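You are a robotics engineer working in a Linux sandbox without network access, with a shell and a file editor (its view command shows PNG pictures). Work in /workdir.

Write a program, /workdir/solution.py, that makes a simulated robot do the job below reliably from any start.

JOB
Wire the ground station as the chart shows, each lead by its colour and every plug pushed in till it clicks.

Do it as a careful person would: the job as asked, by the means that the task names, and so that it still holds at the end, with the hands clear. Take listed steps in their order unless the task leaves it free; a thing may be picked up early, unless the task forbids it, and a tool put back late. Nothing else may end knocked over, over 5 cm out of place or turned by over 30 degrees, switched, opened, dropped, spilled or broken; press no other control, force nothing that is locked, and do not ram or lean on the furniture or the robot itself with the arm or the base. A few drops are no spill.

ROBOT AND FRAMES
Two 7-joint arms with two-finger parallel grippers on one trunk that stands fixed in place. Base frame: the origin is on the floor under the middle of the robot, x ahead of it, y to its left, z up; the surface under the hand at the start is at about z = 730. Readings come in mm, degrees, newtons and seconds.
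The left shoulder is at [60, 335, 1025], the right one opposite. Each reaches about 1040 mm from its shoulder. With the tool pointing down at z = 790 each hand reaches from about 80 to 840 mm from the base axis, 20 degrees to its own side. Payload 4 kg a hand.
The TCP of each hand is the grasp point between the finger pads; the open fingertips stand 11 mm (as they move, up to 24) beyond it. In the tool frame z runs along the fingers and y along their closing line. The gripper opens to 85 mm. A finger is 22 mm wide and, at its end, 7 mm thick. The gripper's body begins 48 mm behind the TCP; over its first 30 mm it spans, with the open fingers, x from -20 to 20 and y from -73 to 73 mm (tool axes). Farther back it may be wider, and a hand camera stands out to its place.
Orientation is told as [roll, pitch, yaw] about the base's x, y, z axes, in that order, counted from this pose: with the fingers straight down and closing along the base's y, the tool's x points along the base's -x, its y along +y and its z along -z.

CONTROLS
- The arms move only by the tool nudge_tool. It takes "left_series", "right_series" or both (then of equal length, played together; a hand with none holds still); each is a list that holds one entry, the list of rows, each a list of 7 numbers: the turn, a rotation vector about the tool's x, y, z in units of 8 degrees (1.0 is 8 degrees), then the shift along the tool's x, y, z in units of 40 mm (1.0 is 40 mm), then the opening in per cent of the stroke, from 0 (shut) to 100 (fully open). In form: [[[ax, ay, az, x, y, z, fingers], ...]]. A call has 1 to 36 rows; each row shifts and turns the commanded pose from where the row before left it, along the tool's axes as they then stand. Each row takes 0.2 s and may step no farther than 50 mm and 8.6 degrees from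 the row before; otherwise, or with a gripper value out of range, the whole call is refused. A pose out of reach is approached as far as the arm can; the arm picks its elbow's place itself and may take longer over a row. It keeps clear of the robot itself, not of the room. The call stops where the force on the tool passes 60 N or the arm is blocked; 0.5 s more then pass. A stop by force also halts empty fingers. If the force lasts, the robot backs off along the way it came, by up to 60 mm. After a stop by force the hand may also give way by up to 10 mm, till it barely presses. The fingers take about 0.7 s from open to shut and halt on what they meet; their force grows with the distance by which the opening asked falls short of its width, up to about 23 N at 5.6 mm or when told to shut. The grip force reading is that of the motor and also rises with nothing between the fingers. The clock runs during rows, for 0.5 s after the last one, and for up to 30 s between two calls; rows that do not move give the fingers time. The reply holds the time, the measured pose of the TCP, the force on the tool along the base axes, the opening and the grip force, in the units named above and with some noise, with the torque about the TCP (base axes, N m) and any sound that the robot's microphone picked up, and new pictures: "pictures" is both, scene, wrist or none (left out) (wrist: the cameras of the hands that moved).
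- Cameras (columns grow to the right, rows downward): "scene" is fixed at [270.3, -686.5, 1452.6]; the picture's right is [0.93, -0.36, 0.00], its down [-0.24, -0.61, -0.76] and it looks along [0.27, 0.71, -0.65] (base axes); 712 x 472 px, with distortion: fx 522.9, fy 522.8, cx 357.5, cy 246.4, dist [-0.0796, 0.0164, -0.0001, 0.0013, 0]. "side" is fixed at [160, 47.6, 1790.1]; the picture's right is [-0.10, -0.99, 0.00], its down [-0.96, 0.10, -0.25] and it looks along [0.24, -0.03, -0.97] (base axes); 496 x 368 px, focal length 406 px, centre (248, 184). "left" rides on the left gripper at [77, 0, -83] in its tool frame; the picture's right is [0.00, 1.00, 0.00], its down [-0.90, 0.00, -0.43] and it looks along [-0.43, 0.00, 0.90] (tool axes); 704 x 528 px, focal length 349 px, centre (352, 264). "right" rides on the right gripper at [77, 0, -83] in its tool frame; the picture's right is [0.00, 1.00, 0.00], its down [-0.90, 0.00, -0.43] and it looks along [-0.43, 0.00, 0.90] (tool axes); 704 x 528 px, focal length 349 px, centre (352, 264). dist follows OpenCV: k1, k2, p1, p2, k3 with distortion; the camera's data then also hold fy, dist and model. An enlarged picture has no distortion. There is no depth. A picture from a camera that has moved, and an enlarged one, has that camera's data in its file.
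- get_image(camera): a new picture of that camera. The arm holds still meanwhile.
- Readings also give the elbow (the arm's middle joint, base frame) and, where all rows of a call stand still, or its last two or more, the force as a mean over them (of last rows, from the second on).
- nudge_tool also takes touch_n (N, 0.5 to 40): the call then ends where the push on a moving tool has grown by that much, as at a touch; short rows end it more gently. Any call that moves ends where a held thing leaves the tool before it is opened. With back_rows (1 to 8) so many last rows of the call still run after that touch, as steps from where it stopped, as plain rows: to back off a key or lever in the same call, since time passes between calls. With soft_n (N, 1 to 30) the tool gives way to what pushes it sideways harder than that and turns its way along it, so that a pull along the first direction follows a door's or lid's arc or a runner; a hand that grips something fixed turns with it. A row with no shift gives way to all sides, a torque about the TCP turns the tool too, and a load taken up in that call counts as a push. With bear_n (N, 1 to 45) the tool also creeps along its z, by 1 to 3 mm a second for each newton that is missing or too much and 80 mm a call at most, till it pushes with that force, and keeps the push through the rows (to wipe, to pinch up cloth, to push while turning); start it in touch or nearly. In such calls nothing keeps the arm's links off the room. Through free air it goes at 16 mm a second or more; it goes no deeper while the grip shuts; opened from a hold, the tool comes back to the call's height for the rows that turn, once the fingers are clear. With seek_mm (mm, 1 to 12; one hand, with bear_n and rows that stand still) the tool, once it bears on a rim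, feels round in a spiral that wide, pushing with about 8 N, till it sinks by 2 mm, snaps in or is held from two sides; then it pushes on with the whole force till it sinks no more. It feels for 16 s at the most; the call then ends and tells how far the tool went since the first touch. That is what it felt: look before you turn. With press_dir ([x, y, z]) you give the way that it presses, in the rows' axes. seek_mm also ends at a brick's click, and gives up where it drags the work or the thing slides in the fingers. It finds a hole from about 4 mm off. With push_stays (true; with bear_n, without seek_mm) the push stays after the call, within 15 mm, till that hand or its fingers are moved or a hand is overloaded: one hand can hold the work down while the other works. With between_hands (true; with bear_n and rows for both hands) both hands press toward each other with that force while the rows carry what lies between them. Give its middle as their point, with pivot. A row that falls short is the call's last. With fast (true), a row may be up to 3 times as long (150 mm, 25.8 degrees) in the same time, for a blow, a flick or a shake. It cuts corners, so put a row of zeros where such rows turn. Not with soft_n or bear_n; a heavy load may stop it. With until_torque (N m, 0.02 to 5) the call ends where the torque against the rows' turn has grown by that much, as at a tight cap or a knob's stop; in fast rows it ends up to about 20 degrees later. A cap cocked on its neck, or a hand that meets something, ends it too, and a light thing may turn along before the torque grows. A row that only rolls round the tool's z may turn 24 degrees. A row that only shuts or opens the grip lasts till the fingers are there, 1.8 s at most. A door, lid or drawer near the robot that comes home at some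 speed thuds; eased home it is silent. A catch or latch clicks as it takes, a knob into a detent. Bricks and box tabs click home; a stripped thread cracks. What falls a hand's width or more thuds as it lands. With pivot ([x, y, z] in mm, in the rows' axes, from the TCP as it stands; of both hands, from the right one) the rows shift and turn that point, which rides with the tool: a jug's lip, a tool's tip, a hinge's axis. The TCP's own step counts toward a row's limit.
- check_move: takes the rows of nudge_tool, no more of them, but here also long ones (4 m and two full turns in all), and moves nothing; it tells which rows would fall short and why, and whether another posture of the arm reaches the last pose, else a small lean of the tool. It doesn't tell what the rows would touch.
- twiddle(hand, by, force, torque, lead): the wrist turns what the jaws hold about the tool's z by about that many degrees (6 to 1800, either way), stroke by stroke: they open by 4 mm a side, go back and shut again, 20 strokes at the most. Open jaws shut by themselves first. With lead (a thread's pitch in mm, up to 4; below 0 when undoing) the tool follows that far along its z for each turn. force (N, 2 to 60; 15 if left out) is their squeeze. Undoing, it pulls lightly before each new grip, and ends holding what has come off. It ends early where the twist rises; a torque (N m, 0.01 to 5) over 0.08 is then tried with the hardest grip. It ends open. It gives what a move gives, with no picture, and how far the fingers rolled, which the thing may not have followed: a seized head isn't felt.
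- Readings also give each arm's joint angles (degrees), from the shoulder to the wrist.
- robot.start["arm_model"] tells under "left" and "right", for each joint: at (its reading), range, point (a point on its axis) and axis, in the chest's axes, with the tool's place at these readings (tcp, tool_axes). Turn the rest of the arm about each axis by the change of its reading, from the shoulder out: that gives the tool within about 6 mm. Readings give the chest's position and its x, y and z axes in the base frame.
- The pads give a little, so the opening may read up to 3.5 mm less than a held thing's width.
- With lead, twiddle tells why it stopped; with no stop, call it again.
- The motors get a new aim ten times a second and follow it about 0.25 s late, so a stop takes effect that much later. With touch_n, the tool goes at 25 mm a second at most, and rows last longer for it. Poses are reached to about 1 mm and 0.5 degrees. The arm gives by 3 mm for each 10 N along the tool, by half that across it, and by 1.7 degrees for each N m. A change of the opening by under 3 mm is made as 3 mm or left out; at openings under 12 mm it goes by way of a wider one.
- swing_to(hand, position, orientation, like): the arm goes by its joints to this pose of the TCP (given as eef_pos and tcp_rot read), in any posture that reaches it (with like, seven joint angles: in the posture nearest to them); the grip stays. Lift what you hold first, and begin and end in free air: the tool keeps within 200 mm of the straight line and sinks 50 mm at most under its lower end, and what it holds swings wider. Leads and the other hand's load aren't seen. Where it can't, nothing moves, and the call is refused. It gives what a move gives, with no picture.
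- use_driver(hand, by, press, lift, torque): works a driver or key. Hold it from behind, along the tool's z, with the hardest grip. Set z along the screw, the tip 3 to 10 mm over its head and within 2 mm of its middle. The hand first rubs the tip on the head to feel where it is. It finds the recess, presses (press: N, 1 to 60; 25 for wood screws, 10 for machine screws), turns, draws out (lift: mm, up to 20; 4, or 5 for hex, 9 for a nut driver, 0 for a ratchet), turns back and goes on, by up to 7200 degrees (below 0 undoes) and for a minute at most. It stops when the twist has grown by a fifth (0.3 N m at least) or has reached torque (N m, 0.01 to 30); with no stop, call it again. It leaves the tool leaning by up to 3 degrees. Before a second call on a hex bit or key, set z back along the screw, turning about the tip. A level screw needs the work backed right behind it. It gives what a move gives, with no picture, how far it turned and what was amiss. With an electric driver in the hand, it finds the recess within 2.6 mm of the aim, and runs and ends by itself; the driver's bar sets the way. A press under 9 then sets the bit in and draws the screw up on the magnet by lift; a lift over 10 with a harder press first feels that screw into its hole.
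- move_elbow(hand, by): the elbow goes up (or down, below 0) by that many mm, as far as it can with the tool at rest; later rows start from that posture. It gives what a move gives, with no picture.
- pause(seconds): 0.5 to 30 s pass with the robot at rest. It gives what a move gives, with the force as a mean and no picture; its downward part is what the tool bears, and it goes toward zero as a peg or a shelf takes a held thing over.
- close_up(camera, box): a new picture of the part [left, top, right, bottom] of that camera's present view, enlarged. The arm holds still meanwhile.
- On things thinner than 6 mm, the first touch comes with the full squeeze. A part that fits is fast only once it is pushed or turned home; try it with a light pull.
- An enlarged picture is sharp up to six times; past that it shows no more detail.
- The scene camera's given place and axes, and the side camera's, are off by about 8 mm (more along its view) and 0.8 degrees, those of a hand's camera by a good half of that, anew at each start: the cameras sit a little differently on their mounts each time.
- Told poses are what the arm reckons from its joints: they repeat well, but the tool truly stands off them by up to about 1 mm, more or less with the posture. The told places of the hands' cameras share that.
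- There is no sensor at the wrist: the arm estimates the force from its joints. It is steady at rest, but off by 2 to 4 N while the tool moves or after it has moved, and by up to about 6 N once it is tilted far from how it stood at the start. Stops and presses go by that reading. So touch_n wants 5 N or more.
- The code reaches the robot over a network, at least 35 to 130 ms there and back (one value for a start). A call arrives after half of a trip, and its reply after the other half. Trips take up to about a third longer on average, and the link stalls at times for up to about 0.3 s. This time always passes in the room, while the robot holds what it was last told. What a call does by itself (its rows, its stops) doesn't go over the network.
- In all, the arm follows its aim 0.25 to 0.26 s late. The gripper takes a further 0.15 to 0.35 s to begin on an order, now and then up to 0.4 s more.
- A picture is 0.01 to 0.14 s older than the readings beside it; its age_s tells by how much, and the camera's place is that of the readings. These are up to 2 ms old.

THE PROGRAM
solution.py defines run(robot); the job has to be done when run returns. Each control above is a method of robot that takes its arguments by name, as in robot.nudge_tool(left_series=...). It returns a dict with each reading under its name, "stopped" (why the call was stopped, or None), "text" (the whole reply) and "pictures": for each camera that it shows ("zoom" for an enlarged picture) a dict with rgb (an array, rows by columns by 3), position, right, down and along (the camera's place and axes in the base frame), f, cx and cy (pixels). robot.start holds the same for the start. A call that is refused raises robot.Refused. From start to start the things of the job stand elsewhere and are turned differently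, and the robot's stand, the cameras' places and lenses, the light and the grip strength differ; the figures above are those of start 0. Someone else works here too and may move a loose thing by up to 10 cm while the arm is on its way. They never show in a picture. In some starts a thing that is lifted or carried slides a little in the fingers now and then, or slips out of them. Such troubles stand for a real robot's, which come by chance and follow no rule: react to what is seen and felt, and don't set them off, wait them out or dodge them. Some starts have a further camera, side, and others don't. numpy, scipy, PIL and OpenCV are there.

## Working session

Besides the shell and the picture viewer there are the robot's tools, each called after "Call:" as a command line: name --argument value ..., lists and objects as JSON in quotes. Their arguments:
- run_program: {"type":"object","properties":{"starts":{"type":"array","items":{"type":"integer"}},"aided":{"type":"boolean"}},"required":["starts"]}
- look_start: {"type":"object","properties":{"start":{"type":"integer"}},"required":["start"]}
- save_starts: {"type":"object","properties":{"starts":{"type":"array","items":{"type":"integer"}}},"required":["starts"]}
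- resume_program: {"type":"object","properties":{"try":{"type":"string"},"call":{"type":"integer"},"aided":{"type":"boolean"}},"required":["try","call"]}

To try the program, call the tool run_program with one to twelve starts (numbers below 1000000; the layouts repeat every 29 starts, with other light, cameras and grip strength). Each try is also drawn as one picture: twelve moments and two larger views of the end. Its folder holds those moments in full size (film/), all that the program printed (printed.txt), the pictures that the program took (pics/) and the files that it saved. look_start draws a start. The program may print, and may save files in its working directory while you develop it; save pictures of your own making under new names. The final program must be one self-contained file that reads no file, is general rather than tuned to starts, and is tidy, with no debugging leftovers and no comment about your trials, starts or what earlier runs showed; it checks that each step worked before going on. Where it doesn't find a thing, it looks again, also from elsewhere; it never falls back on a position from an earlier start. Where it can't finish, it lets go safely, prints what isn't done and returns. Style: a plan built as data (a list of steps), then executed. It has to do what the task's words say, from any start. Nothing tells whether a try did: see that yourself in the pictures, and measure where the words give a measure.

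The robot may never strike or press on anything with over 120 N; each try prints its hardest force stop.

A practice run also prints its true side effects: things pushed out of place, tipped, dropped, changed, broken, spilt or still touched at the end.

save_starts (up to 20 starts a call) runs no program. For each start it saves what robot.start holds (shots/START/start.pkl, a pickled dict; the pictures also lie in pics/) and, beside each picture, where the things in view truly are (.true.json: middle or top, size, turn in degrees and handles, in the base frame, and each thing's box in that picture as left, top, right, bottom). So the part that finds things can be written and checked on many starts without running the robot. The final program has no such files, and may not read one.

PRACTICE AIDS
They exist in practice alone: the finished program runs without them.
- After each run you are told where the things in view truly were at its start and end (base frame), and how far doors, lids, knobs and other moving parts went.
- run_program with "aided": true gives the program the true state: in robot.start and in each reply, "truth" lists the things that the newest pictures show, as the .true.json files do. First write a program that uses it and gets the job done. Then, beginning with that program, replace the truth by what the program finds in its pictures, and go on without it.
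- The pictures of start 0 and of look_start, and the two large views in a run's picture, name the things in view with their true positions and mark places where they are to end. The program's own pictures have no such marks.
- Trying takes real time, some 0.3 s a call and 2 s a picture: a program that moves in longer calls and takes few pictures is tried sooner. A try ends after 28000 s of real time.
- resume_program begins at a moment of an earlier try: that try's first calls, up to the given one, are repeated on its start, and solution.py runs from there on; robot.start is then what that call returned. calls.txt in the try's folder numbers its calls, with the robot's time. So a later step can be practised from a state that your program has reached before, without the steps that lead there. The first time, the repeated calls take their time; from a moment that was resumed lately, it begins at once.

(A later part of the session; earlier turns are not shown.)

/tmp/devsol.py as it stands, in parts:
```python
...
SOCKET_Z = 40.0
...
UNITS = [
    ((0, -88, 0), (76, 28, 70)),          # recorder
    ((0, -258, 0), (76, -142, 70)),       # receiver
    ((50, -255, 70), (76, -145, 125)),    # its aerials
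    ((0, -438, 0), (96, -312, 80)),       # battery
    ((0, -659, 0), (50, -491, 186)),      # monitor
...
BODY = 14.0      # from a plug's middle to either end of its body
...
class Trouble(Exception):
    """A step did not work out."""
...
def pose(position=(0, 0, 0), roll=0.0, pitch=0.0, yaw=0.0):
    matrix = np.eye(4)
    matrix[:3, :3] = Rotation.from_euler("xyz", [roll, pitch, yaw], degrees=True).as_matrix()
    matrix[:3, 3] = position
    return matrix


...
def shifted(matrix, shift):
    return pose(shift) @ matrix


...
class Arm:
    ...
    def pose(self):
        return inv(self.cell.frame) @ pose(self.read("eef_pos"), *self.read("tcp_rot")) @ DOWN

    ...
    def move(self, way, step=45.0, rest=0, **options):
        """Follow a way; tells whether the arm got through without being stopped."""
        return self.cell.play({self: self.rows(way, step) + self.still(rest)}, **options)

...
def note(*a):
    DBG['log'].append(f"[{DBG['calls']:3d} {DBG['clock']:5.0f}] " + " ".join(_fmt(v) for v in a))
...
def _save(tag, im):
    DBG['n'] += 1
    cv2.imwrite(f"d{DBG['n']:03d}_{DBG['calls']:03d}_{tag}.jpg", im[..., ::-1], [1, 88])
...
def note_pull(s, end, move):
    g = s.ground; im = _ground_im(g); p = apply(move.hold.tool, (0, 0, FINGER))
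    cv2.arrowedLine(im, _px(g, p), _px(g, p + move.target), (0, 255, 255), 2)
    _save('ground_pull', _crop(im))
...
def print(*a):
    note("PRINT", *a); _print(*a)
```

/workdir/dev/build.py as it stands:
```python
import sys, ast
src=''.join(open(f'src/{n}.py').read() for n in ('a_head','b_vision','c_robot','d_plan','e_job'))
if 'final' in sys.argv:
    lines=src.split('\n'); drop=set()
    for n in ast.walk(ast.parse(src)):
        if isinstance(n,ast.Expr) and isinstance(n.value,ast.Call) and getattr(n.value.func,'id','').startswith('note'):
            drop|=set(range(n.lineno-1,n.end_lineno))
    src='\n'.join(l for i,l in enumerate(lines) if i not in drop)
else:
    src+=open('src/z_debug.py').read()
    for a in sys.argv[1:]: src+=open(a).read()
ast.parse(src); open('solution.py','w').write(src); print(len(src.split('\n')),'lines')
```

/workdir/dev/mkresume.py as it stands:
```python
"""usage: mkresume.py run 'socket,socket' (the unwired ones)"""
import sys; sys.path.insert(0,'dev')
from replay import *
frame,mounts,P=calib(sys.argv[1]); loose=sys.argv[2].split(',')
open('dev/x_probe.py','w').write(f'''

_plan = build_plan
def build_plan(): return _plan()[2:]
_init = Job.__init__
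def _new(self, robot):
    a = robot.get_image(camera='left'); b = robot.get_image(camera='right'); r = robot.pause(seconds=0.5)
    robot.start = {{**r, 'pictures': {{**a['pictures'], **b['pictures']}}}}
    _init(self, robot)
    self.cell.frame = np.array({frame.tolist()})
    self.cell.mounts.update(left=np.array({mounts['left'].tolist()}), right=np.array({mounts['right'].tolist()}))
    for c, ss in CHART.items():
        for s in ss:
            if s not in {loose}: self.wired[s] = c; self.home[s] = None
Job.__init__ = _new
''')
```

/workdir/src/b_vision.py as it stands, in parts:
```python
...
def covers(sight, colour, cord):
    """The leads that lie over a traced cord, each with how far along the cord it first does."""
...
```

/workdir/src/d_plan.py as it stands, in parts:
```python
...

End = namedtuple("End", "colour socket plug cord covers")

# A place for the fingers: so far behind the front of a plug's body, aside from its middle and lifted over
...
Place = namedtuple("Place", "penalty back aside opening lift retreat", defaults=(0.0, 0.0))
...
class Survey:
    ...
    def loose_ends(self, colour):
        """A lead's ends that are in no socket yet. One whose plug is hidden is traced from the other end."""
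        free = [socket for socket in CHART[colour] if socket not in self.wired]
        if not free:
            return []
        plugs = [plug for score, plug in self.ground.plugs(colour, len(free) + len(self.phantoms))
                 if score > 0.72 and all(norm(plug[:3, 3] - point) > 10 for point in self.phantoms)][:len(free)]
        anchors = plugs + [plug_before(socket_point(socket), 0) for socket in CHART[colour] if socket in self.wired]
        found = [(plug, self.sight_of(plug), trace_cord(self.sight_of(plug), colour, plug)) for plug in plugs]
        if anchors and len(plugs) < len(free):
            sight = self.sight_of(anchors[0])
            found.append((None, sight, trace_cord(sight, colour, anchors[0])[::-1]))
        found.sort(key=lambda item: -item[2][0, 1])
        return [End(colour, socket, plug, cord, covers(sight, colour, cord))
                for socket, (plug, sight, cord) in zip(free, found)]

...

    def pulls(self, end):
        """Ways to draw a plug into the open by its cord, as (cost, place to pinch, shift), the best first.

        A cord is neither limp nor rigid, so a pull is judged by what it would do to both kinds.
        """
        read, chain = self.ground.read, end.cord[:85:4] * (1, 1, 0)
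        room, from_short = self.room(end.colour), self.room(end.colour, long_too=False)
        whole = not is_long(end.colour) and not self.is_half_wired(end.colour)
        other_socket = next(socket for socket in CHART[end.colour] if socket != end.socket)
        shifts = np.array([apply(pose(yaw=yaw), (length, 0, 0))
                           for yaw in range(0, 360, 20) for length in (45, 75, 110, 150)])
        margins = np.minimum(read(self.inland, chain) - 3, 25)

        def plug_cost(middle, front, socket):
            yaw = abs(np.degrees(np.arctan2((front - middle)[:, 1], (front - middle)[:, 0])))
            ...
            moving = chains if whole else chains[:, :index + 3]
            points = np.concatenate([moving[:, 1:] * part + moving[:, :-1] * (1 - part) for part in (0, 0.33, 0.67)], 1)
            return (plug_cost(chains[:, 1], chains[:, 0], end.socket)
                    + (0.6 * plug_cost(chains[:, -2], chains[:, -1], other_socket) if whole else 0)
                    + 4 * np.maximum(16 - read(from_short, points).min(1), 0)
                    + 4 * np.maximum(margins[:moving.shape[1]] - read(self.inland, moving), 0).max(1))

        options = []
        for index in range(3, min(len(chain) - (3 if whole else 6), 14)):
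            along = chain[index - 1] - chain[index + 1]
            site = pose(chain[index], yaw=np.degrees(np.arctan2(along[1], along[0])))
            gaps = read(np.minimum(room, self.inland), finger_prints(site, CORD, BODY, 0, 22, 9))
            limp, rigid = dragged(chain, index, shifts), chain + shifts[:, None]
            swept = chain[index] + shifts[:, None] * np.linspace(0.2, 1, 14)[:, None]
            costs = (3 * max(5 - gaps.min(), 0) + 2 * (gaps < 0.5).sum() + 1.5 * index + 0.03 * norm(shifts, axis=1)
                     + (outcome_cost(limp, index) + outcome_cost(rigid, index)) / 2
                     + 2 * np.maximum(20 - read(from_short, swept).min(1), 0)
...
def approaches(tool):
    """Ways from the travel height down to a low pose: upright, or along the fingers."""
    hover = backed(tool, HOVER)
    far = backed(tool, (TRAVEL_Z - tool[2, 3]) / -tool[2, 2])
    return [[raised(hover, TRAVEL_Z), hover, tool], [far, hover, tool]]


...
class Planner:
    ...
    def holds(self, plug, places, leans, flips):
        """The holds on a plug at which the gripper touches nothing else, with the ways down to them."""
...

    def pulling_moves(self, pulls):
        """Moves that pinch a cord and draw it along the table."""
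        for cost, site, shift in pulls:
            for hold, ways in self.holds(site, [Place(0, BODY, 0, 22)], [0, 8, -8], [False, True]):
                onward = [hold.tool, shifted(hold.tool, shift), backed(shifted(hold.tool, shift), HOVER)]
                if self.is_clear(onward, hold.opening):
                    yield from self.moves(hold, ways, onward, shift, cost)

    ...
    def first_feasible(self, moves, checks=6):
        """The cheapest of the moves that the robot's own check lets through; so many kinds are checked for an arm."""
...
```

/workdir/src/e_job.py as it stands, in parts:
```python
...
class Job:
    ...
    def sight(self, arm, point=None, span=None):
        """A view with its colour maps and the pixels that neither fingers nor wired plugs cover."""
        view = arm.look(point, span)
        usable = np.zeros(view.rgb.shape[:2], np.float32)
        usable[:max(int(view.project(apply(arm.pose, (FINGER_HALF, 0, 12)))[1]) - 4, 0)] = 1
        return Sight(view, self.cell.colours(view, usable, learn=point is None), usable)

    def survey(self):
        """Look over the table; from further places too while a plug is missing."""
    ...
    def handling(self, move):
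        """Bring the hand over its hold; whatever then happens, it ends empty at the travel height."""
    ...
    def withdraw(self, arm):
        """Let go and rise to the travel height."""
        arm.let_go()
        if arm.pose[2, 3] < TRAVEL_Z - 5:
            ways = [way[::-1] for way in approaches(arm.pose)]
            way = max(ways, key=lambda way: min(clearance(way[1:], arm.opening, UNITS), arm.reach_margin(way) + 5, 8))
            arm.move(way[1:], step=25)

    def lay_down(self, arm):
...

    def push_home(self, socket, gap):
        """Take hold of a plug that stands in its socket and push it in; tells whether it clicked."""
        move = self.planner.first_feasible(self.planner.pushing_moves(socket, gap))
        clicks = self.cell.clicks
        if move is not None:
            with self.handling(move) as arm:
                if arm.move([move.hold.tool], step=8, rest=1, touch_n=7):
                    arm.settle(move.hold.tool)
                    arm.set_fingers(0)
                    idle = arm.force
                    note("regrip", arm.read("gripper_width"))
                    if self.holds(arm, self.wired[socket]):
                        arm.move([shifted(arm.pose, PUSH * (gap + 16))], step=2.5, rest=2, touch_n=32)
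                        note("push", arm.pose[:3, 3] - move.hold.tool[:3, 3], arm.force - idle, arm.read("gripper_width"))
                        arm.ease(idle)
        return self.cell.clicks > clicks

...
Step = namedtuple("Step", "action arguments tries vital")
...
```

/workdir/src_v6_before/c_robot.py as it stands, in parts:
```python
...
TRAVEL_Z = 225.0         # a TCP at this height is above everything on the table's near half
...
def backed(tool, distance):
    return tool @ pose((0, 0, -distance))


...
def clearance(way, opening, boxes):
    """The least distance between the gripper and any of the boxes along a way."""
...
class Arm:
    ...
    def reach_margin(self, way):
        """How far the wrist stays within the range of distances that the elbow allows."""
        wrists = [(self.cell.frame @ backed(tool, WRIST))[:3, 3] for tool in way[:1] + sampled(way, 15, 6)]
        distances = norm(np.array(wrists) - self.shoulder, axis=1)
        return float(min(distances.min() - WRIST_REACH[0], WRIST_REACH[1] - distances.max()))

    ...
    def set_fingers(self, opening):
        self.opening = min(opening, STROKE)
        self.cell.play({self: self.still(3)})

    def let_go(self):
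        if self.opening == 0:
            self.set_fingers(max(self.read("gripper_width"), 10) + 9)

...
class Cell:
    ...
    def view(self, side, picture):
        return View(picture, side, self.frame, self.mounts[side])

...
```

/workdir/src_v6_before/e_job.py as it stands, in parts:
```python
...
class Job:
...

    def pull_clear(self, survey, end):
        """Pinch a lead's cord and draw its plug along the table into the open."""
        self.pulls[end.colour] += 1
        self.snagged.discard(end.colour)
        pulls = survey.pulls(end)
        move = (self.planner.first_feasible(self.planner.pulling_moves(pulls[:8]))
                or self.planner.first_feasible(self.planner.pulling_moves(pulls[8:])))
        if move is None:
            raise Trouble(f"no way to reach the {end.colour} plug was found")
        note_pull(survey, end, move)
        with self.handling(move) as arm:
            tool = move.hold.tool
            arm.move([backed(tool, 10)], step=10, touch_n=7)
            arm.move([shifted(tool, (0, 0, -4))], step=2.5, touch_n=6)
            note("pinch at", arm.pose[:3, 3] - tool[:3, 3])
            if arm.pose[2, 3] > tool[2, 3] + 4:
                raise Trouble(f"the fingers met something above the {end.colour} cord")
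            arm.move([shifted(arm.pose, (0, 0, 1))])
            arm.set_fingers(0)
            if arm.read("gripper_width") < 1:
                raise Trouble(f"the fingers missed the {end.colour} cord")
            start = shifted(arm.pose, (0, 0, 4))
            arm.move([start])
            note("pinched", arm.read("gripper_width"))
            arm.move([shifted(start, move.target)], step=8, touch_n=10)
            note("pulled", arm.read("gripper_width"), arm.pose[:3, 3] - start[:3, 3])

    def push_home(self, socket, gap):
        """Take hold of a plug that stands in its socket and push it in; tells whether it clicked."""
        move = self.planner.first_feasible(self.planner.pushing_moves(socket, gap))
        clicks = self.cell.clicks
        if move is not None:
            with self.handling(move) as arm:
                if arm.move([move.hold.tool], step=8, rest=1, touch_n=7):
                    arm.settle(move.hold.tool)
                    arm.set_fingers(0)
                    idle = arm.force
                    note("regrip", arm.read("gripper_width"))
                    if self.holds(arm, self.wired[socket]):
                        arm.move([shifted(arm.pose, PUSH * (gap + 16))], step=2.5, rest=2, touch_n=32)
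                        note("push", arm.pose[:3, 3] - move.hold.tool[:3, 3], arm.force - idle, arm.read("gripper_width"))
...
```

```bash
cd /workdir; grep -v "joints\|check \|  text\|seat " runs/040_start7043/log.txt | cut -c1-220; ls runs/040_start7043
```

```text
[  3     0] STEP wire_next_plug
[  9   379] ends [('r', 'r 12 V', -8, {})] -> receiver 12 V
[ 11   384] inspect red [ -24.7 -141.8    6.5] [ 2.7  0.6 55. ] score 1.00 share 0.48 
[ 11   384] places [(11.3, 12.0, 2.5, 25.0, 0.0, 0.0), (12.8, 12.0, 0.0, 21.0, 0.0, 0.0)]
[ 13   392] move right lean -25.00 yaw 0.00 cost -92.57 open 26 [-159.2 -415.     0. ]
[ 17   404]   reply stopped in row 9 (right hand): the force on the tool changed by as much as was asked; the commanded pose now l 
[ 17   404] combed [82.8 52.8 10.6] [-0.5 -0.7  0. ]
[ 18   407]   reply  pop
[ 24   412] ends [('r', 'r 12 V', 52, {})] -> receiver 12 V
[ 26   416] inspect red [ -48.9 -150.5    6.9] [ 0.6  0.3 16.4] score 1.00 share 0.87 
[ 26   416] places [(67.1, 12.0, 2.5, 25.0, 0.0, 0.0), (91.1, 12.0, 2.5, 25.0, 4.0, 0.0)]
[ 27   416] move left lean 0.00 yaw 21.51 cost 14.01 open 22 [ -19.1 -108.3    0. ]
[ 31   426]   reply stopped in row 6 (left hand): the force on the tool changed by as much as was asked; the commanded pose now li 
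[ 31   426] pinch at [ 0.3  0.1 -1.7]
[ 34   429] pinched 2.40
[ 35   434] pulled 2.40 [ -19.2 -109.     0.1]
[ 43   444] ends [('r', 'r 12 V', -8, {})] -> receiver 12 V
[ 45   448] inspect red [ -94.9 -319.1    6.8] [ 0.   0.4 49.2] score 0.97 share 0.98 
[ 45   448] places [(0.0, 18.0, 0.0, 26.0, 0.0, 0.0), (1.8, 15.0, 0.0, 26.0, 0.0, 0.0)]
[ 46   448] move left lean -25.00 yaw 49.20 cost -1.25 open 26 None
[ 49   456] hover red [ -94.2 -319.2    6.4] [-1.3 -1.1 48.6] score 0.00 share 0.98 
[ 51   460] down [0.1 0.2 0.2] 13.20 30.60
[ 53   468] held red [ -38.8 -230.4   28.4] [ 0.5 -0.4 -0.8] score 0.00 share 0.78 
[ 53   468]   grip change [-0.7 -0.   0.1] [ 0.4 -0.2 -0.6] socket [ 0.  -0.1 -0.5]
[ 56   473]   reply stopped in row 7 (left hand): the force on the tool changed by as much as was asked; the commanded pose now li 
[ 56   473] touch [ 7.8  0.3 -0.7] [-3.5 -1.   1.1]
[ 57   474]   reply  snap
[ 57   474] press 20 [ 0.2  0.1 -1.1] [-14.9   1.    2.8]
[ 58   476] WIRED receiver 12 V True
[ 62   482] gap receiver 12 V -0.50 
[ 62   482] STEP wire_next_plug
[ 62   482] STEP wire_next_plug
[ 62   482] STEP wire_next_plug
[ 62   482] STEP wire_next_plug
[ 62   482] STEP wire_next_plug
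[ 62   482] STEP wire_next_plug
[ 62   482] STEP wire_next_plug
[ 62   482] STEP check_socket recorder SCREEN
[ 64   485] gap recorder SCREEN -0.50 
[ 64   485] STEP check_socket recorder AV IN
[ 66   486] gap recorder AV IN -1.25 
[ 66   486] STEP check_socket receiver AV OUT
[ 68   488] gap receiver AV OUT -1.00 
[ 68   488] STEP check_socket receiver 12 V
[ 68   488] STEP check_socket battery OUT A
[ 70   490] gap battery OUT A None 
[ 72   491] gap battery OUT A None 
[ 72   491] PRINT check_socket: the red plug is not in battery OUT A
[ 72   491] STEP check_socket battery OUT A
[ 78   497] ends [('r', ' OUT A', 92, {'y': 64})] -> battery OUT A
[ 80   503] move left lean 0.00 yaw 2.79 cost 86.18 open 22 [ -75.  -129.9    0. ]
[ 84   510] pinch at [ 0.3  0.9 -1.9]
[ 87   513] pinched 2.80
[ 88   516]   reply stopped in row 8 (left hand): the force on the tool changed by as much as was asked; the commanded pose now li 
[ 88   516] pulled 2.40 [-19.6 -37.3   0.7]
[ 90   521]   reply stopped in row 9 (left hand): the force on the tool passed its limit at 67 N (the readings are from after the  
[ 96   528] ends [('r', ' OUT A', 92, {'y': 116})] -> battery OUT A
[ 98   532] inspect red [ -23.  -148.4    6.7] [ 1.   0.6 -2.2] score 1.00 share 0.99 
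[ 98   532] places [(1139.1, 24.0, 2.5, 25.0, 0.0, 0.0), (1145.6, 24.0, 0.0, 21.0, 0.0, 0.0)]
[ 99   532] move left lean 0.00 yaw -69.97 cost 109.23 open 22 [ 22.5 -39.    0. ]
[103   542]   reply stopped in row 6 (left hand): the force on the tool changed by as much as was asked; the commanded pose now li 
[103   542] pinch at [ 0.6  0.1 -2. ]
[106   546] pinched 2.40
[107   548] pulled 2.40 [ 22.1 -39.3  -0.7]
[115   559] ends [('r', ' OUT A', 92, {'y': 100})] -> battery OUT A
[117   565] move left lean 0.00 yaw 56.55 cost 89.49 open 22 [-13.  -73.9   0. ]
[121   573]   reply stopped in row 6 (left hand): the force on the tool changed by as much as was asked; the commanded pose now li 
[121   573] pinch at [ 0.1 -0.3 -1.7]
[124   577] pinched 2.80
[125   580] pulled 2.80 [-12.7 -73.2  -0.1]
[133   592] ends [('r', ' OUT A', 92, {'y': 76})] -> battery OUT A
[135   596] inspect red [ -65.4 -121.9    6.9] [-0.3  0.4 42.6] score 0.99 share 0.97 
[135   596] places [(0.0, 18.0, 0.0, 26.0, 0.0, 0.0), (1.8, 15.0, 0.0, 26.0, 0.0, 0.0)]
[136   596] move left lean -25.00 yaw 42.61 cost 2.35 open 26 None
[139   602] hover red [ -65.  -122.1    6.2] [-0.3 -0.4 42.4] score 0.00 share 0.77 
[141   606] down [-0.1  0.3  1.3] 12.80 30.60
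[143   619] held red [ -38.4 -345.1   27.2] [ 0.6 -0.4 -0.7] score 0.00 share 0.69 
[143   619]   grip change [ 0.3 -0.1  0. ] [ 0.6 -0.3 -0.5] socket [ 0.  -0.1 -0.5]
[147   625]   reply stopped in row 8 (left hand): the force on the tool changed by as much as was asked; the commanded pose now li 
[147   625] touch [ 4.9  0.3 -0.1] [ 1.2 -0.  -1.2]
[148   626]   reply  snap
[148   626] press 20 [-0.7  0.6 -0.8] [-16.3   6.    1.2]
[149   628] WIRED battery OUT A True
[153   635] gap battery OUT A -1.50 
[153   635] STEP check_socket battery OUT B
[155   639] gap battery OUT B -0.75 
[155   639] STEP check_socket monitor 12 V
[157   641] gap monitor 12 V -0.50 
[157   641] STEP check_socket monitor VIDEO
[159   642] gap monitor VIDEO 0.00 
[159   642] STEP check_socket recorder SCREEN
[161   645] gap recorder SCREEN -0.75 
[161   645] STEP check_socket recorder AV IN
[163   646] gap recorder AV IN 0.00 
[164   646] move left lean -25.00 yaw 0.00 cost -1.25 open 26 None
[170   656] regrip 13.20
[171   658] push [ 2.  -0.4  0.1] [-26.6   1.9   3.8] 13.20
[176   667] gap recorder AV IN -1.00 
[176   667] STEP check_socket receiver AV OUT
[178   668] gap receiver AV OUT 3.25 
[179   668] move left lean -25.00 yaw 0.00 cost -1.25 open 26 None
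[185   678] regrip 13.20
[186   680] push [ 4.7 -0.4  1.4] [-27.2   5.2   5.8] 13.20
[191   689] gap receiver AV OUT -1.50 
[192   689] move left lean -25.00 yaw 0.00 cost -1.25 open 26 None
[198   698] regrip 13.20
[199   700] push [ 0.1 -0.3  0.6] [-25.1   4.8   4.9] 12.80
[204   709] gap receiver AV OUT -1.25 
[204   709] STEP check_socket receiver 12 V
[206   711] gap receiver 12 V -1.50 
[207   711] move left lean -25.00 yaw 0.00 cost -1.25 open 26 None
[212   720] regrip 13.20
[213   722] push [ 1.1 -0.2  0.1] [-24.8   4.2   5.3] 13.20
[218   730] gap receiver 12 V -1.50 
[218   730] STEP check_socket battery OUT A
[220   732] gap battery OUT A -1.75 
[220   732] STEP check_socket battery OUT B
[222   736] gap battery OUT B -0.75 
[222   736] STEP check_socket monitor 12 V
[224   738] gap monitor 12 V -0.50 
[224   738] STEP check_socket monitor VIDEO
[226   739] gap monitor VIDEO 0.00 
[226   739] STEP park
[227   742] PRINT All leads are wired.
[227   742] cpu 29.59
calls.txt
d001_009_ground.jpg
d002_011_inspect_red.jpg
d003_024_ground.jpg
d004_026_inspect_red.jpg
d005_027_ground_pull.jpg
d006_043_ground.jpg
d007_045_inspect_red.jpg
d008_049_hover_red.jpg
d009_053_held_red.jpg
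d010_078_ground.jpg
d011_080_ground_pull.jpg
d012_096_ground.jpg
d013_098_inspect_red.jpg
d014_099_ground_pull.jpg
d015_115_ground.jpg
d016_117_ground_pull.jpg
d017_133_ground.jpg
d018_135_inspect_red.jpg
d019_139_hover_red.jpg
d020_143_held_red.jpg
film
film.png
fits.pkl
log.txt
pics
printed.txt
solution.py
surveys.pkl
```

View /workdir/runs/040_start7043/film.png

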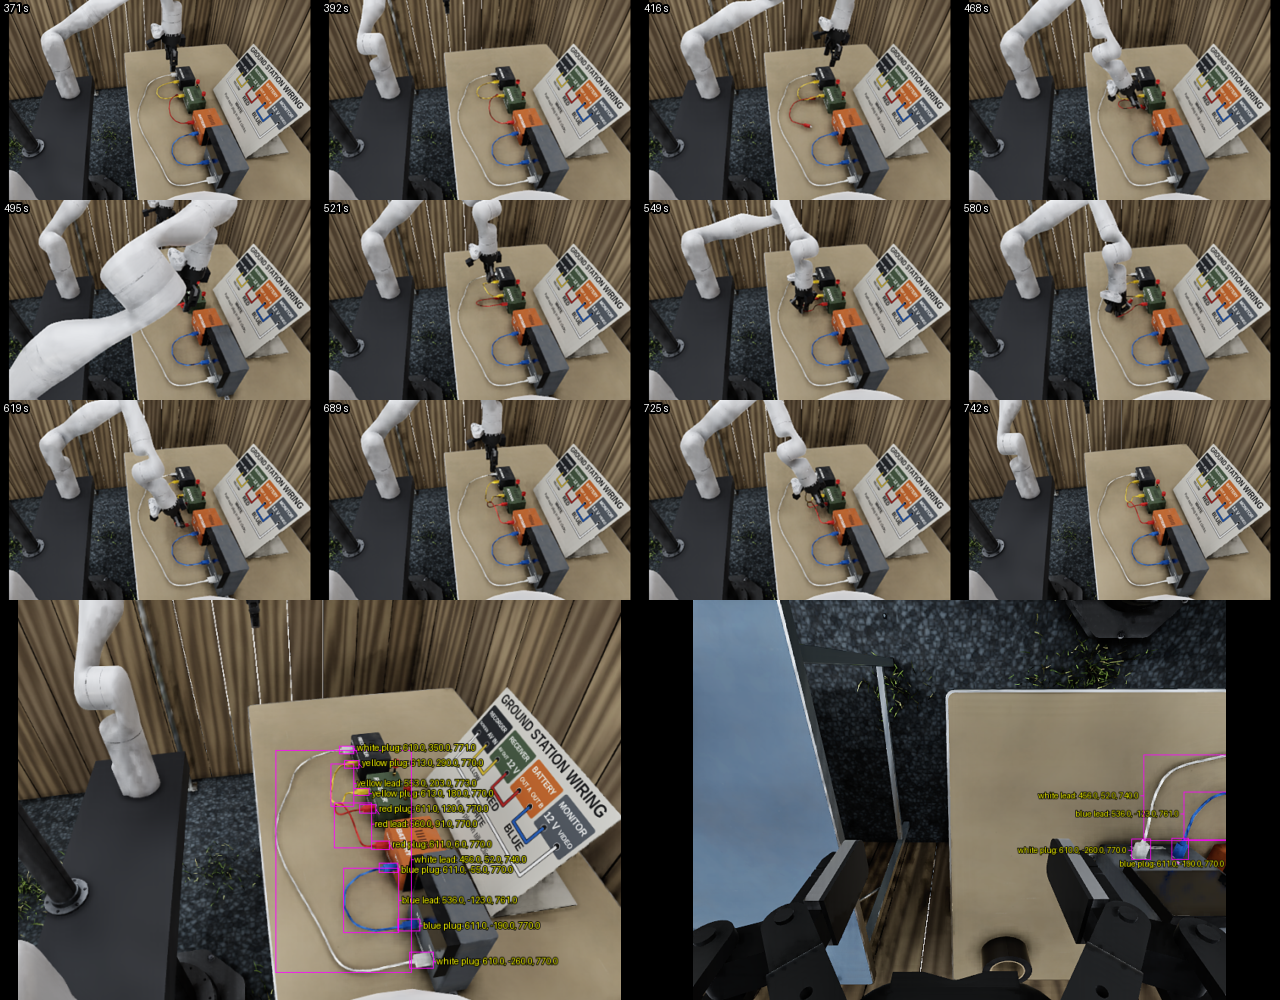

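```bash
cd /workdir; sed -n '1,22p;80,92p' runs/040_start7043/calls.txt | cut -c1-150; wc -l runs/040_start7043/calls.txt; grep -n "" runs/040_start7043/calls.txt | sed -n '232,242p;304,314p' | cut -c1-170
```

```text
1 2.4 s nudge_tool
2 2.5 s get_image
3 2.9 s get_image
4 4.8 s nudge_tool
5 4.8 s get_image
6 4.9 s get_image
7 7.1 s nudge_tool
8 7.1 s get_image
9 7.2 s get_image
10 9.1 s nudge_tool
11 9.2 s get_image
12 9.2 s get_image
13 11.2 s nudge_tool
14 11.2 s get_image
15 11.2 s get_image
16 13.0 s nudge_tool
17 13.1 s get_image
18 13.1 s get_image
19 18.6 s nudge_tool
20 18.7 s get_image
21 18.8 s get_image
22 21.1 s nudge_tool
80 127.9 s nudge_tool
81 127.9 s close_up
82 130.4 s nudge_tool
83 131.9 s nudge_tool
84 138.5 s nudge_tool
85 138.6 s close_up
86 140.7 s nudge_tool
87 141.7 s nudge_tool
88 142.6 s nudge_tool
89 144.4 s nudge_tool
90 145.9 s nudge_tool
91 147.3 s nudge_tool
92 148.8 s nudge_tool
448 runs/040_start7043/calls.txt
232:232 383.9 s close_up
233:233 392.0 s nudge_tool
234:234 392.0 s check_move
235:235 396.3 s nudge_tool
236:236 398.8 s nudge_tool
237:237 401.1 s nudge_tool
238:238 404.4 s nudge_tool
239:239 406.6 s nudge_tool
240:240 409.9 s nudge_tool
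241:241 409.9 s get_image
242:242 410.0 s get_image
304:304 508.2 s nudge_tool
305:305 509.9 s nudge_tool
306:306 510.7 s nudge_tool
307:307 512.2 s nudge_tool
308:308 512.9 s nudge_tool
309:309 515.9 s nudge_tool
310:310 518.2 s nudge_tool
311:311 521.2 s nudge_tool
312:312 525.3 s nudge_tool
313:313 525.3 s get_image
314:314 525.4 s get_image
```

```bash
cd /workdir; cat > /tmp/probe_tail.py <<'EOF'
def shots(job, arm, tag):
    r = job.cell.robot
    w = (job.cell.frame @ arm.pose)[:3, 3]
    ims = []
    for cam in ('scene', 'side'):
        p = r.get_image(camera=cam)['pictures'][cam]
        d = w - p['position']; z = d @ p['along']; u, v = d @ p['right'] / z * p['f'] + p['cx'], d @ p['down'] / z * p['f'] + p['cy']
        ims.append(r.close_up(camera=cam, box=[int(u-64), int(v-48), int(u+64), int(v+48)])['pictures']['zoom']['rgb'])
        break
    ims.append(r.get_image(camera=arm.side)['pictures'][arm.side]['rgb'])
    _save(tag, np.hstack([cv2.resize(np.asarray(i), (640, 480)) for i in ims]))
def probe(job):
    arm = min(job.cell.arms, key=lambda a: a.pose[2, 3])
    note('at', arm.side, arm.pose[:3, 3], arm.force, arm.opening)
    shots(job, arm, 'low')
    for k in range(4):
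        ok = arm.move([shifted(arm.pose, (0, 0, 30))], step=5, touch_n=10)
        note('rose', ok, arm.pose[:3, 3], arm.force)
        shots(job, arm, 'up')
        if not ok: break
def build_plan(): return [Step(probe, (), 1, True)]
Job.park = lambda self: None
EOF
python3 dev/mkresume.py runs/037_start7043 'receiver 12 V'; cp dev/x_probe.py /tmp/x7043.py; cat /tmp/probe_tail.py >> dev/x_probe.py; python3 dev/build.py dev/x_probe.py
```

```text
1794 lines
```

Call:
resume_program --try "040_start7043" --call 238

```text
start 7043: the program ran to its end; ended at 414 s after 22 calls; force stops 0; side effects: none; picture: runs/041_start7043/film.png
truly, at the start (base frame, mm): yellow lead middle [435.0, 123.0, 733.0]; yellow plug middle [511.0, 170.0, 736.0], turned -91.0 degrees; yellow plug middle [517.0, 75.0, 736.0], turned -92.0 degrees; red lead middle [454.0, 128.0, 736.0]; red plug middle [554.0, 125.0, 736.0], turned -118.0 degrees; red plug middle [480.0, 45.0, 737.0], turned -125.0 degrees; blue lead middle [433.0, -21.0, 733.0]; blue plug middle [528.0, -19.0, 736.0], turned -123.0 degrees; blue plug middle [471.0, -108.0, 736.0], turned -123.0 degrees; white lead middle [382.0, 77.0, 730.0]; white plug middle [469.0, 407.0, 736.0], turned -82.0 degrees; white plug middle [553.0, -217.0, 736.0], turned -82.0 degrees
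truly, at the end (base frame, mm): yellow lead middle [536.0, 234.0, 759.0]; yellow plug middle [613.0, 290.0, 770.0], turned -90.0 degrees; yellow plug middle [613.0, 180.0, 770.0], turned -89.0 degrees; red lead middle [534.0, 82.0, 769.0]; red plug middle [577.0, 199.0, 760.0], turned -33.0 degrees; red plug middle [605.0, 6.0, 768.0], turned -93.0 degrees; blue lead middle [536.0, -123.0, 761.0]; blue plug middle [611.0, -55.0, 770.0], turned -90.0 degrees; blue plug middle [611.0, -190.0, 770.0], turned -90.0 degrees; white lead middle [456.0, 52.0, 740.0]; white plug middle [610.0, 350.0, 771.0], turned -90.0 degrees; white plug middle [610.0, -260.0, 770.0], turned -90.0 degrees; wiring chart middle [888.0, 22.0, 863.0], turned -92.0 degrees
Not done, no plug is home at: receiver 12 V
```

Call:
resume_program --try "040_start7043" --call 310

```text
start 7043: the program ran to its end; ended at 526 s after 18 calls; force stops 0; side effects: station yellow lead is still touched; picture: runs/042_start7043/film.png
truly, at the start (base frame, mm): yellow lead middle [435.0, 123.0, 733.0]; yellow plug middle [511.0, 170.0, 736.0], turned -91.0 degrees; yellow plug middle [517.0, 75.0, 736.0], turned -92.0 degrees; red lead middle [454.0, 128.0, 736.0]; red plug middle [554.0, 125.0, 736.0], turned -118.0 degrees; red plug middle [480.0, 45.0, 737.0], turned -125.0 degrees; blue lead middle [433.0, -21.0, 733.0]; blue plug middle [528.0, -19.0, 736.0], turned -123.0 degrees; blue plug middle [471.0, -108.0, 736.0], turned -123.0 degrees; white lead middle [382.0, 77.0, 730.0]; white plug middle [469.0, 407.0, 736.0], turned -82.0 degrees; white plug middle [553.0, -217.0, 736.0], turned -82.0 degrees
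truly, at the end (base frame, mm): yellow lead middle [549.0, 210.0, 803.0]; yellow plug middle [612.0, 288.0, 771.0], turned -85.0 degrees; yellow plug middle [612.0, 179.0, 772.0], turned -88.0 degrees; red lead middle [556.0, 159.0, 752.0]; red plug middle [613.0, 116.0, 737.0], turned -160.0 degrees; red plug middle [611.0, 120.0, 770.0], turned -90.0 degrees; blue lead middle [536.0, -123.0, 761.0]; blue plug middle [611.0, -55.0, 770.0], turned -90.0 degrees; blue plug middle [611.0, -190.0, 770.0], turned -90.0 degrees; white lead middle [456.0, 52.0, 740.0]; white plug middle [610.0, 350.0, 771.0], turned -90.0 degrees; white plug middle [610.0, -260.0, 770.0], turned -90.0 degrees; wiring chart middle [888.0, 22.0, 863.0], turned -92.0 degrees
Not done, no plug is home at: receiver 12 V
```

```bash
cd /workdir; for r in 041 042; do grep "at \|rose\|reply" runs/${r}_start7043/log.txt | cut -c1-150; done; python3 - <<'EOF'
import cv2,glob,numpy as np
a=sorted(glob.glob('runs/041_start7043/d0*.jpg')); b=sorted(glob.glob('runs/042_start7043/d0*.jpg')); print(a,b)
def col(L): 
    L=[cv2.resize(cv2.imread(f),(800,300)) for f in L[:4]]
    while len(L)<4: L.append(np.zeros_like(L[0]))
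    return np.vstack(L)
cv2.imwrite('/tmp/m1.png',np.hstack([col(a),col(b)]))
EOF
```

```text
[  3     0] at right [ -76.6 -362.6   36.9] [-0.6 -0.7  0. ] 26.80
[  7   408] rose True [ -74.4 -363.    64.7] [ 3.7 -0.4 -1.8]
[ 11   409] rose True [ -72.6 -363.9   91.1] [ 7.1  2.3 -9. ]
[ 15   412] rose True [ -76.1 -362.1  127.1] [-1.4 -1.2  2. ]
[ 19   414] rose True [ -75.5 -362.5  156.6] [-0.  -0.9 -0.2]
[  3     0] at left [ -96.  -178.3   28.8] [ 4.1  3.9 -0.1] 16.80
[  7   521] rose True [ -97.6 -177.3   54.6] [ 8.7  4.4 -1.2]
[ 11   524] rose True [ -95.4 -175.1   82.3] [13.3  7.  -7.4]
[ 15   526]   reply stopped in row 6 (left hand): the force on the tool changed by as much as was asked; the commanded pose now li 
[ 15   526] rose False [ -90.  -167.9   97.6] [ 5.9  2.1 -4.7]
['runs/041_start7043/d001_006_low.jpg', 'runs/041_start7043/d002_010_up.jpg', 'runs/041_start7043/d003_014_up.jpg', 'runs/041_start7043/d004_018_up.jpg', 'runs/041_start7043/d005_022_up.jpg'] ['runs/042_start7043/d001_006_low.jpg', 'runs/042_start7043/d002_010_up.jpg', 'runs/042_start7043/d003_014_up.jpg', 'runs/042_start7043/d004_018_up.jpg']
```

View /tmp/m1.png

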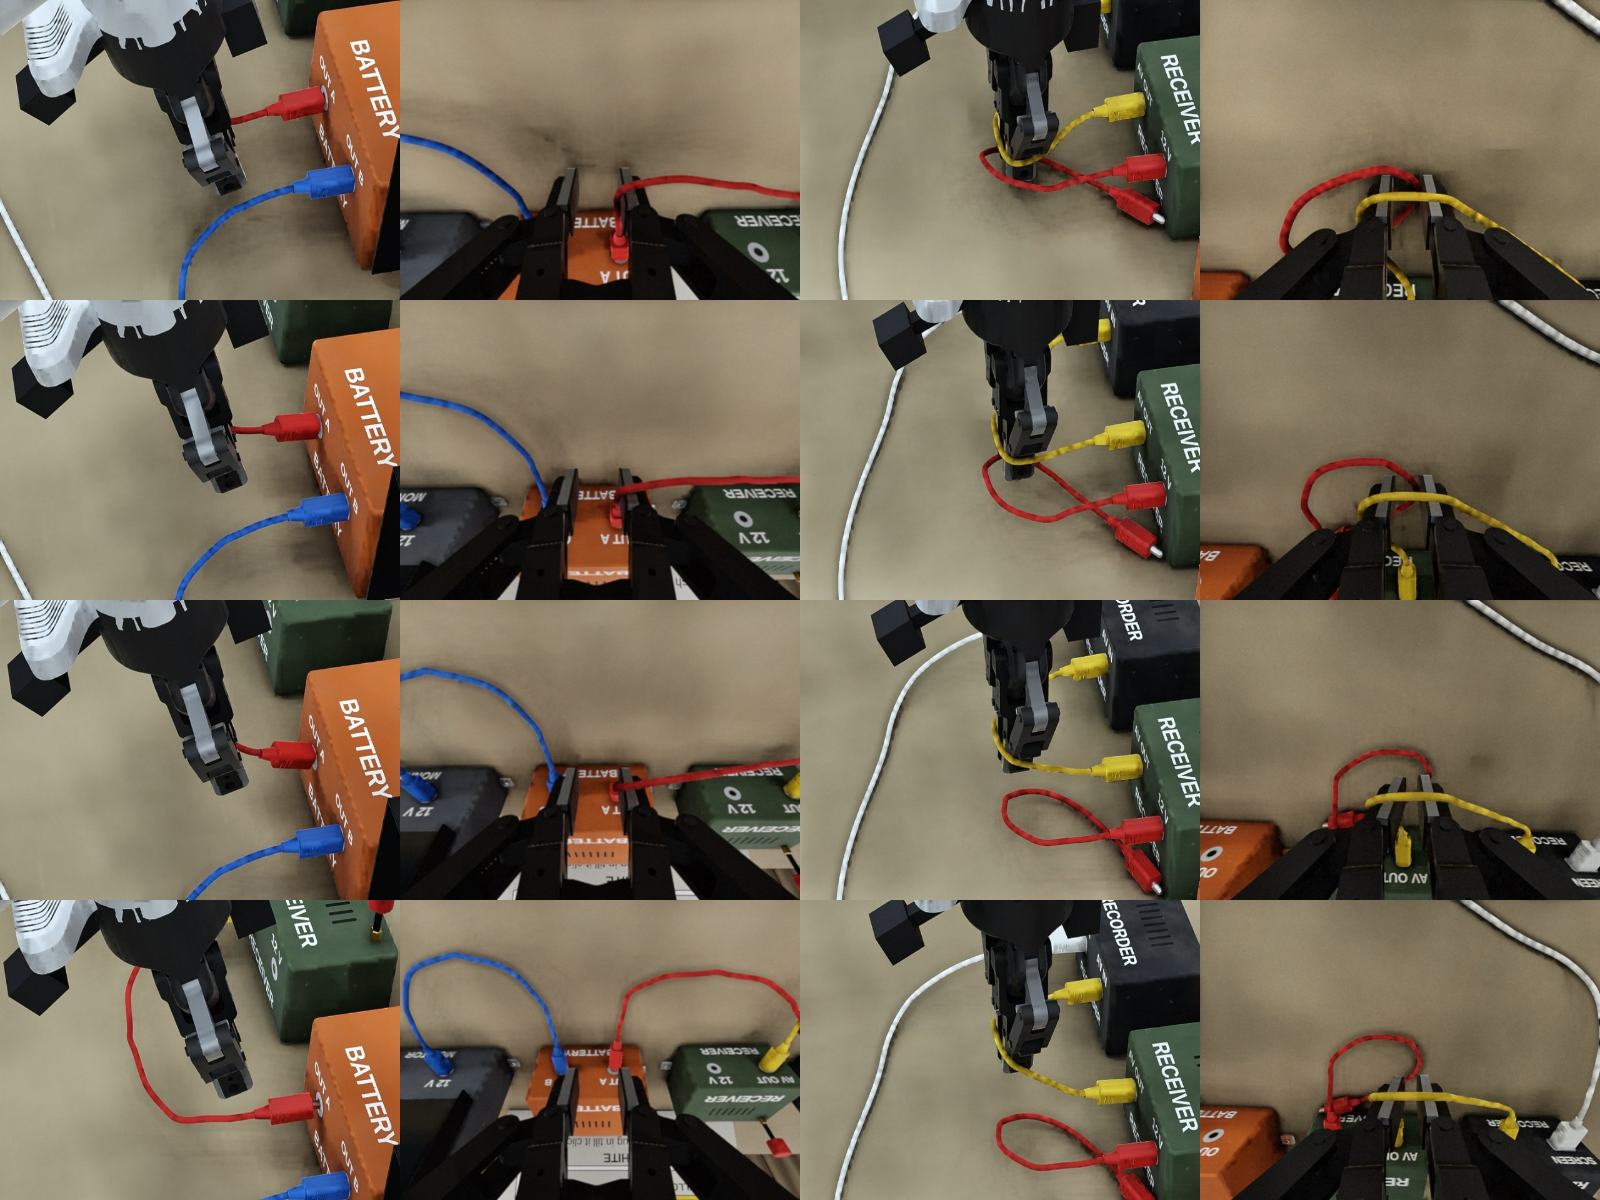

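```bash
cd /workdir; cp src_v6_before/d_plan.py src_v6_before/e_job.py src/; python3 - <<'EOF'
def sub(f,a,b):
    s=open(f).read(); assert s.count(a)==1,(f,a,s.count(a)); open(f,'w').write(s.replace(a,b))
D,E='src/d_plan.py','src/e_job.py'
sub(D,'''End = namedtuple("End", "colour socket plug cord covers")
''','''# A loose end of a lead: its cord is traced on the table, as a camera at the eye sees it there.
End = namedtuple("End", "colour socket plug cord covers eye")
''')
sub(D,'''        return [End(colour, socket, plug, cord, covers(sight, colour, cord))''','''        return [End(colour, socket, plug, cord, covers(sight, colour, cord), sight.view.eye)''')
sub(D,'''    def pulls(self, end):
        """Ways to draw a plug into the open by its cord, as (cost, place to pinch, shift), the best first.

        A cord is neither limp nor rigid, so a pull is judged by what it would do to both kinds.
        """
        read, chain = self.ground.read, end.cord[:85:4] * (1, 1, 0)
''','''    def pulls(self, end, level):
        """Ways to draw a plug into the open by its cord, as (cost, place to pinch, shift), the best first.

        The cord is taken to run at this level above the table. It is neither limp nor rigid, so a pull is judged
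        by what it would do to both kinds.
        """
        cord = end.cord + (end.eye - end.cord) * level / end.eye[2]
        read, chain = self.ground.read, cord[:85:4] * (1, 1, 0)
''')
sub(D,'''min(len(chain) - (3 if whole else 6), 14)):''','''min(len(chain) - (3 if whole else 5 if level else 6), 14)):''')
sub(D,'''    def pulling_moves(self, pulls):
        """Moves that pinch a cord and draw it along the table."""
        for cost, site, shift in pulls:
            for hold, ways in self.holds(site, [Place(0, BODY, 0, 22)], [0, 8, -8], [False, True]):
''','''    def pulling_moves(self, pulls, place):
        """Moves that pinch a cord and draw it along."""
        for cost, site, shift in pulls:
            for hold, ways in self.holds(site, [place], [0, 8, -8], [False, True]):
''')
s=open(E).read()
a=s.index('    def pull_clear('); b=s.index('    def push_home(')
s=s[:a]+'''    def pull_clear(self, survey, end):
        """Draw a plug into the open by its cord, which lies on the table or else hangs over a wired lead."""
        self.pulls[end.colour] += 1
        self.snagged.discard(end.colour)
        if not (self.pull_lying(survey, end) or self.wired and self.pull_hanging(survey, end)):
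            raise Trouble(f"the {end.colour} cord could not be pinched")

    def plan_pull(self, survey, end, level, place):
        planner, pulls = self.planner, survey.pulls(end, level)
        return (planner.first_feasible(planner.pulling_moves(pulls[:8], place))
                or planner.first_feasible(planner.pulling_moves(pulls[8:], place)))

    def pull_lying(self, survey, end):
        """Feel for the table, pinch a cord there and draw it along; tells whether the fingers got it."""
        move = self.plan_pull(survey, end, 0.0, Place(0, BODY, 0, 22))
        if move is None:
            return False
        note_pull(survey, end, move)
        with self.handling(move) as arm:
            tool = move.hold.tool
            arm.move([backed(tool, 10)], step=10, touch_n=7)
            arm.move([shifted(tool, (0, 0, -4))], step=2.5, touch_n=6)
            note("pinch at", arm.pose[:3, 3] - tool[:3, 3])
            if arm.pose[2, 3] > tool[2, 3] + 4:
                return False
            arm.move([shifted(arm.pose, (0, 0, 1))])
            if not arm.pinch():
                return False
            start = shifted(arm.pose, (0, 0, 4))
            arm.move([start])
            note("pinched", arm.read("gripper_width"))
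            arm.move([shifted(start, move.target)], step=8, touch_n=10)
            note("pulled", arm.read("gripper_width"), arm.pose[:3, 3] - start[:3, 3])
        return True

    def pull_hanging(self, survey, end):
        """Pinch a cord in the air, lift it off what it hangs on and lay it down; tells whether the fingers got it."""
        move = self.plan_pull(survey, end, SOCKET_Z, Place(0, BODY, 0, 32, lift=SOCKET_Z - 15))
        if move is None:
            return False
        note_pull(survey, end, move)
        with self.handling(move) as arm:
            if not (arm.move([move.hold.tool], step=8, touch_n=7) and arm.pinch()):
                return False
            above = shifted(arm.pose, (0, 0, 35))
            way = [above, shifted(above, move.target), shifted(arm.pose, move.target - (0, 0, 15))]
            arm.move(way, step=8, touch_n=8)
            note("lifted off", arm.read("gripper_width"), arm.pose[:3, 3] - way[-1][:3, 3])
        return True

'''+s[b:]
open(E,'w').write(s)
sub(E,'''        """Let go and rise to the travel height."""
        arm.let_go()
        if arm.pose[2, 3] < TRAVEL_Z - 5:
            ways = [way[::-1] for way in approaches(arm.pose)]
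            way = max(ways, key=lambda way: min(clearance(way[1:], arm.opening, UNITS), arm.reach_margin(way) + 5, 8))
            arm.move(way[1:], step=25)
''','''        """Let go and rise to the travel height, yielding to a cord that clings to a finger till it drops off."""
        arm.let_go()
        for force in (8, 8, 8, 8, 10, 10, 12, 16, 22, 30):
            if arm.pose[2, 3] > TRAVEL_Z - 5:
                return
            ways = [way[::-1] for way in approaches(arm.pose)]
            way = max(ways, key=lambda way: min(clearance(way[1:], arm.opening, UNITS), arm.reach_margin(way) + 5, 8))
            if arm.move(way[1:], step=25, touch_n=force):
                return
            note("clinging", arm.pose[:3, 3], arm.force)
''')
sub('src/c_robot.py','''    def let_go(self):''','''    def pinch(self):
        """Shut the fingers; tells whether something is between them."""
        self.set_fingers(0)
        return self.read("gripper_width") > 1

    def let_go(self):''')
EOF
cat /tmp/x7043.py > dev/x_probe.py; cat >> dev/x_probe.py <<'EOF'
def probe(job):
    arm = min(job.cell.arms, key=lambda a: a.pose[2, 3])
    note('at', arm.side, arm.pose[:3, 3], arm.force, arm.opening)
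    job.withdraw(arm)
    note('end', arm.pose[:3, 3], arm.force)
    job.cell.robot.get_image(camera=arm.side)
def build_plan(): return [Step(probe, (), 1, True)]
Job.park = lambda self: None
EOF
python3 dev/build.py dev/x_probe.py
```

```text
1766 lines
```

Call:
resume_program --try "040_start7043" --call 310

```text
start 7043: the program ran to its end; ended at 534 s after 11 calls; force stops 0; side effects: none; picture: runs/043_start7043/film.png
truly, at the start (base frame, mm): yellow lead middle [435.0, 123.0, 733.0]; yellow plug middle [511.0, 170.0, 736.0], turned -91.0 degrees; yellow plug middle [517.0, 75.0, 736.0], turned -92.0 degrees; red lead middle [454.0, 128.0, 736.0]; red plug middle [554.0, 125.0, 736.0], turned -118.0 degrees; red plug middle [480.0, 45.0, 737.0], turned -125.0 degrees; blue lead middle [433.0, -21.0, 733.0]; blue plug middle [528.0, -19.0, 736.0], turned -123.0 degrees; blue plug middle [471.0, -108.0, 736.0], turned -123.0 degrees; white lead middle [382.0, 77.0, 730.0]; white plug middle [469.0, 407.0, 736.0], turned -82.0 degrees; white plug middle [553.0, -217.0, 736.0], turned -82.0 degrees
truly, at the end (base frame, mm): yellow lead middle [536.0, 221.0, 779.0]; yellow plug middle [612.0, 290.0, 770.0], turned -89.0 degrees; yellow plug middle [612.0, 180.0, 770.0], turned -90.0 degrees; red lead middle [557.0, 159.0, 752.0]; red plug middle [613.0, 115.0, 737.0], turned -160.0 degrees; red plug middle [611.0, 120.0, 770.0], turned -90.0 degrees; blue lead middle [536.0, -123.0, 761.0]; blue plug middle [611.0, -55.0, 770.0], turned -90.0 degrees; blue plug middle [611.0, -190.0, 770.0], turned -90.0 degrees; white lead middle [456.0, 52.0, 740.0]; white plug middle [610.0, 350.0, 771.0], turned -90.0 degrees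; white plug middle [610.0, -260.0, 770.0], turned -90.0 degrees; wiring chart middle [888.0, 22.0, 863.0], turned -92.0 degrees
Not done, no plug is home at: receiver 12 V
```

Call:
resume_program --try "040_start7043" --call 238

```text
start 7043: the program ran to its end; ended at 417 s after 8 calls; force stops 0; side effects: none; picture: runs/044_start7043/film.png
truly, at the start (base frame, mm): yellow lead middle [435.0, 123.0, 733.0]; yellow plug middle [511.0, 170.0, 736.0], turned -91.0 degrees; yellow plug middle [517.0, 75.0, 736.0], turned -92.0 degrees; red lead middle [454.0, 128.0, 736.0]; red plug middle [554.0, 125.0, 736.0], turned -118.0 degrees; red plug middle [480.0, 45.0, 737.0], turned -125.0 degrees; blue lead middle [433.0, -21.0, 733.0]; blue plug middle [528.0, -19.0, 736.0], turned -123.0 degrees; blue plug middle [471.0, -108.0, 736.0], turned -123.0 degrees; white lead middle [382.0, 77.0, 730.0]; white plug middle [469.0, 407.0, 736.0], turned -82.0 degrees; white plug middle [553.0, -217.0, 736.0], turned -82.0 degrees
truly, at the end (base frame, mm): yellow lead middle [537.0, 234.0, 754.0]; yellow plug middle [613.0, 290.0, 770.0], turned -90.0 degrees; yellow plug middle [613.0, 180.0, 770.0], turned -89.0 degrees; red lead middle [488.0, 125.0, 744.0]; red plug middle [570.0, 202.0, 742.0], turned -72.0 degrees; red plug middle [547.0, 59.0, 736.0], turned -91.0 degrees; blue lead middle [536.0, -123.0, 761.0]; blue plug middle [611.0, -55.0, 770.0], turned -90.0 degrees; blue plug middle [611.0, -190.0, 770.0], turned -90.0 degrees; white lead middle [456.0, 52.0, 740.0]; white plug middle [610.0, 350.0, 771.0], turned -90.0 degrees; white plug middle [610.0, -260.0, 770.0], turned -90.0 degrees; wiring chart middle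 [888.0, 22.0, 863.0], turned -92.0 degrees
Not done, no plug is home at: receiver 12 V
```

```bash
cd /workdir; for r in 043 044; do cut -c1-250 runs/${r}_start7043/log.txt; done; python3 dev/build.py /tmp/x7043.py
```

```text
[  3     0] STEP probe
[  3     0] at left [ -96.  -178.3   28.8] [ 4.1  3.9 -0.1] 16.80
[  4   522]   reply stopped in row 3 (left hand): the force on the tool changed by as much as was asked; the commanded pose now li 
[  4   522] clinging [ -95.4 -175.1   63.8] [4.1 0.4 2.1]
[  5   523]   reply stopped in row 1 (left hand): the force on the tool changed by as much as was asked; the commanded pose now li 
[  5   523] clinging [ -92.9 -170.8   76.4] [ 2.4  1.1 -0.5]
[  6   525]   reply stopped in row 1 (left hand): the force on the tool changed by as much as was asked; the commanded pose now li 
[  6   525] clinging [ -90.9 -166.5   86.9] [ 4.   1.7 -1.3]
[  7   526]   reply stopped in row 1 (left hand): the force on the tool changed by as much as was asked; the commanded pose now li 
[  7   526] clinging [ -87.1 -163.1   97.5] [ 2.6  2.2 -3.8]
[  8   528]   reply stopped in row 2 (left hand): the force on the tool changed by as much as was asked; the commanded pose now li 
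[  8   528] clinging [ -84.6 -159.2  107.7] [ 4.4  1.1 -2.7]
[  9   530]   reply stopped in row 2 (left hand): the force on the tool changed by as much as was asked; the commanded pose now li 
[  9   530] clinging [ -83.4 -158.2  126.8] [ 1.4 -0.9  2. ]
[ 10   534] end [ -84.8 -159.5  225.3] [ 1.1 -1.8  1.1]
[ 11   534] STEP <lambda>
[ 11   534] PRINT Not done, no plug is home at: receiver 12 V
[ 11   534] cpu 0.11
[  3     0] STEP probe
[  3     0] at right [ -76.6 -362.6   36.9] [-0.6 -0.8  0. ] 26.80
[  4   407]   reply stopped in row 2 (right hand): the force on the tool changed by as much as was asked; the commanded pose now l 
[  4   407] clinging [ -78.2 -363.1   53.4] [ 1.5 -1.3 -0.4]
[  5   409]   reply stopped in row 1 (right hand): the force on the tool changed by as much as was asked; the commanded pose now l 
[  5   409] clinging [ -80.3 -364.1   61.2] [-0.2  2.1  0.1]
[  6   410]   reply stopped in row 1 (right hand): the force on the tool changed by as much as was asked; the commanded pose now l pop
[  6   410] clinging [ -83.5 -363.4   67.5] [-2.5 -2.7  0.9]
[  7   417] end [ -99.6 -363.2  224.6] [-1.7  0.  -0.5]
[  8   417] STEP <lambda>
[  8   417] PRINT Not done, no plug is home at: receiver 12 V
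[  8   417] cpu 0.09
1758 lines
```

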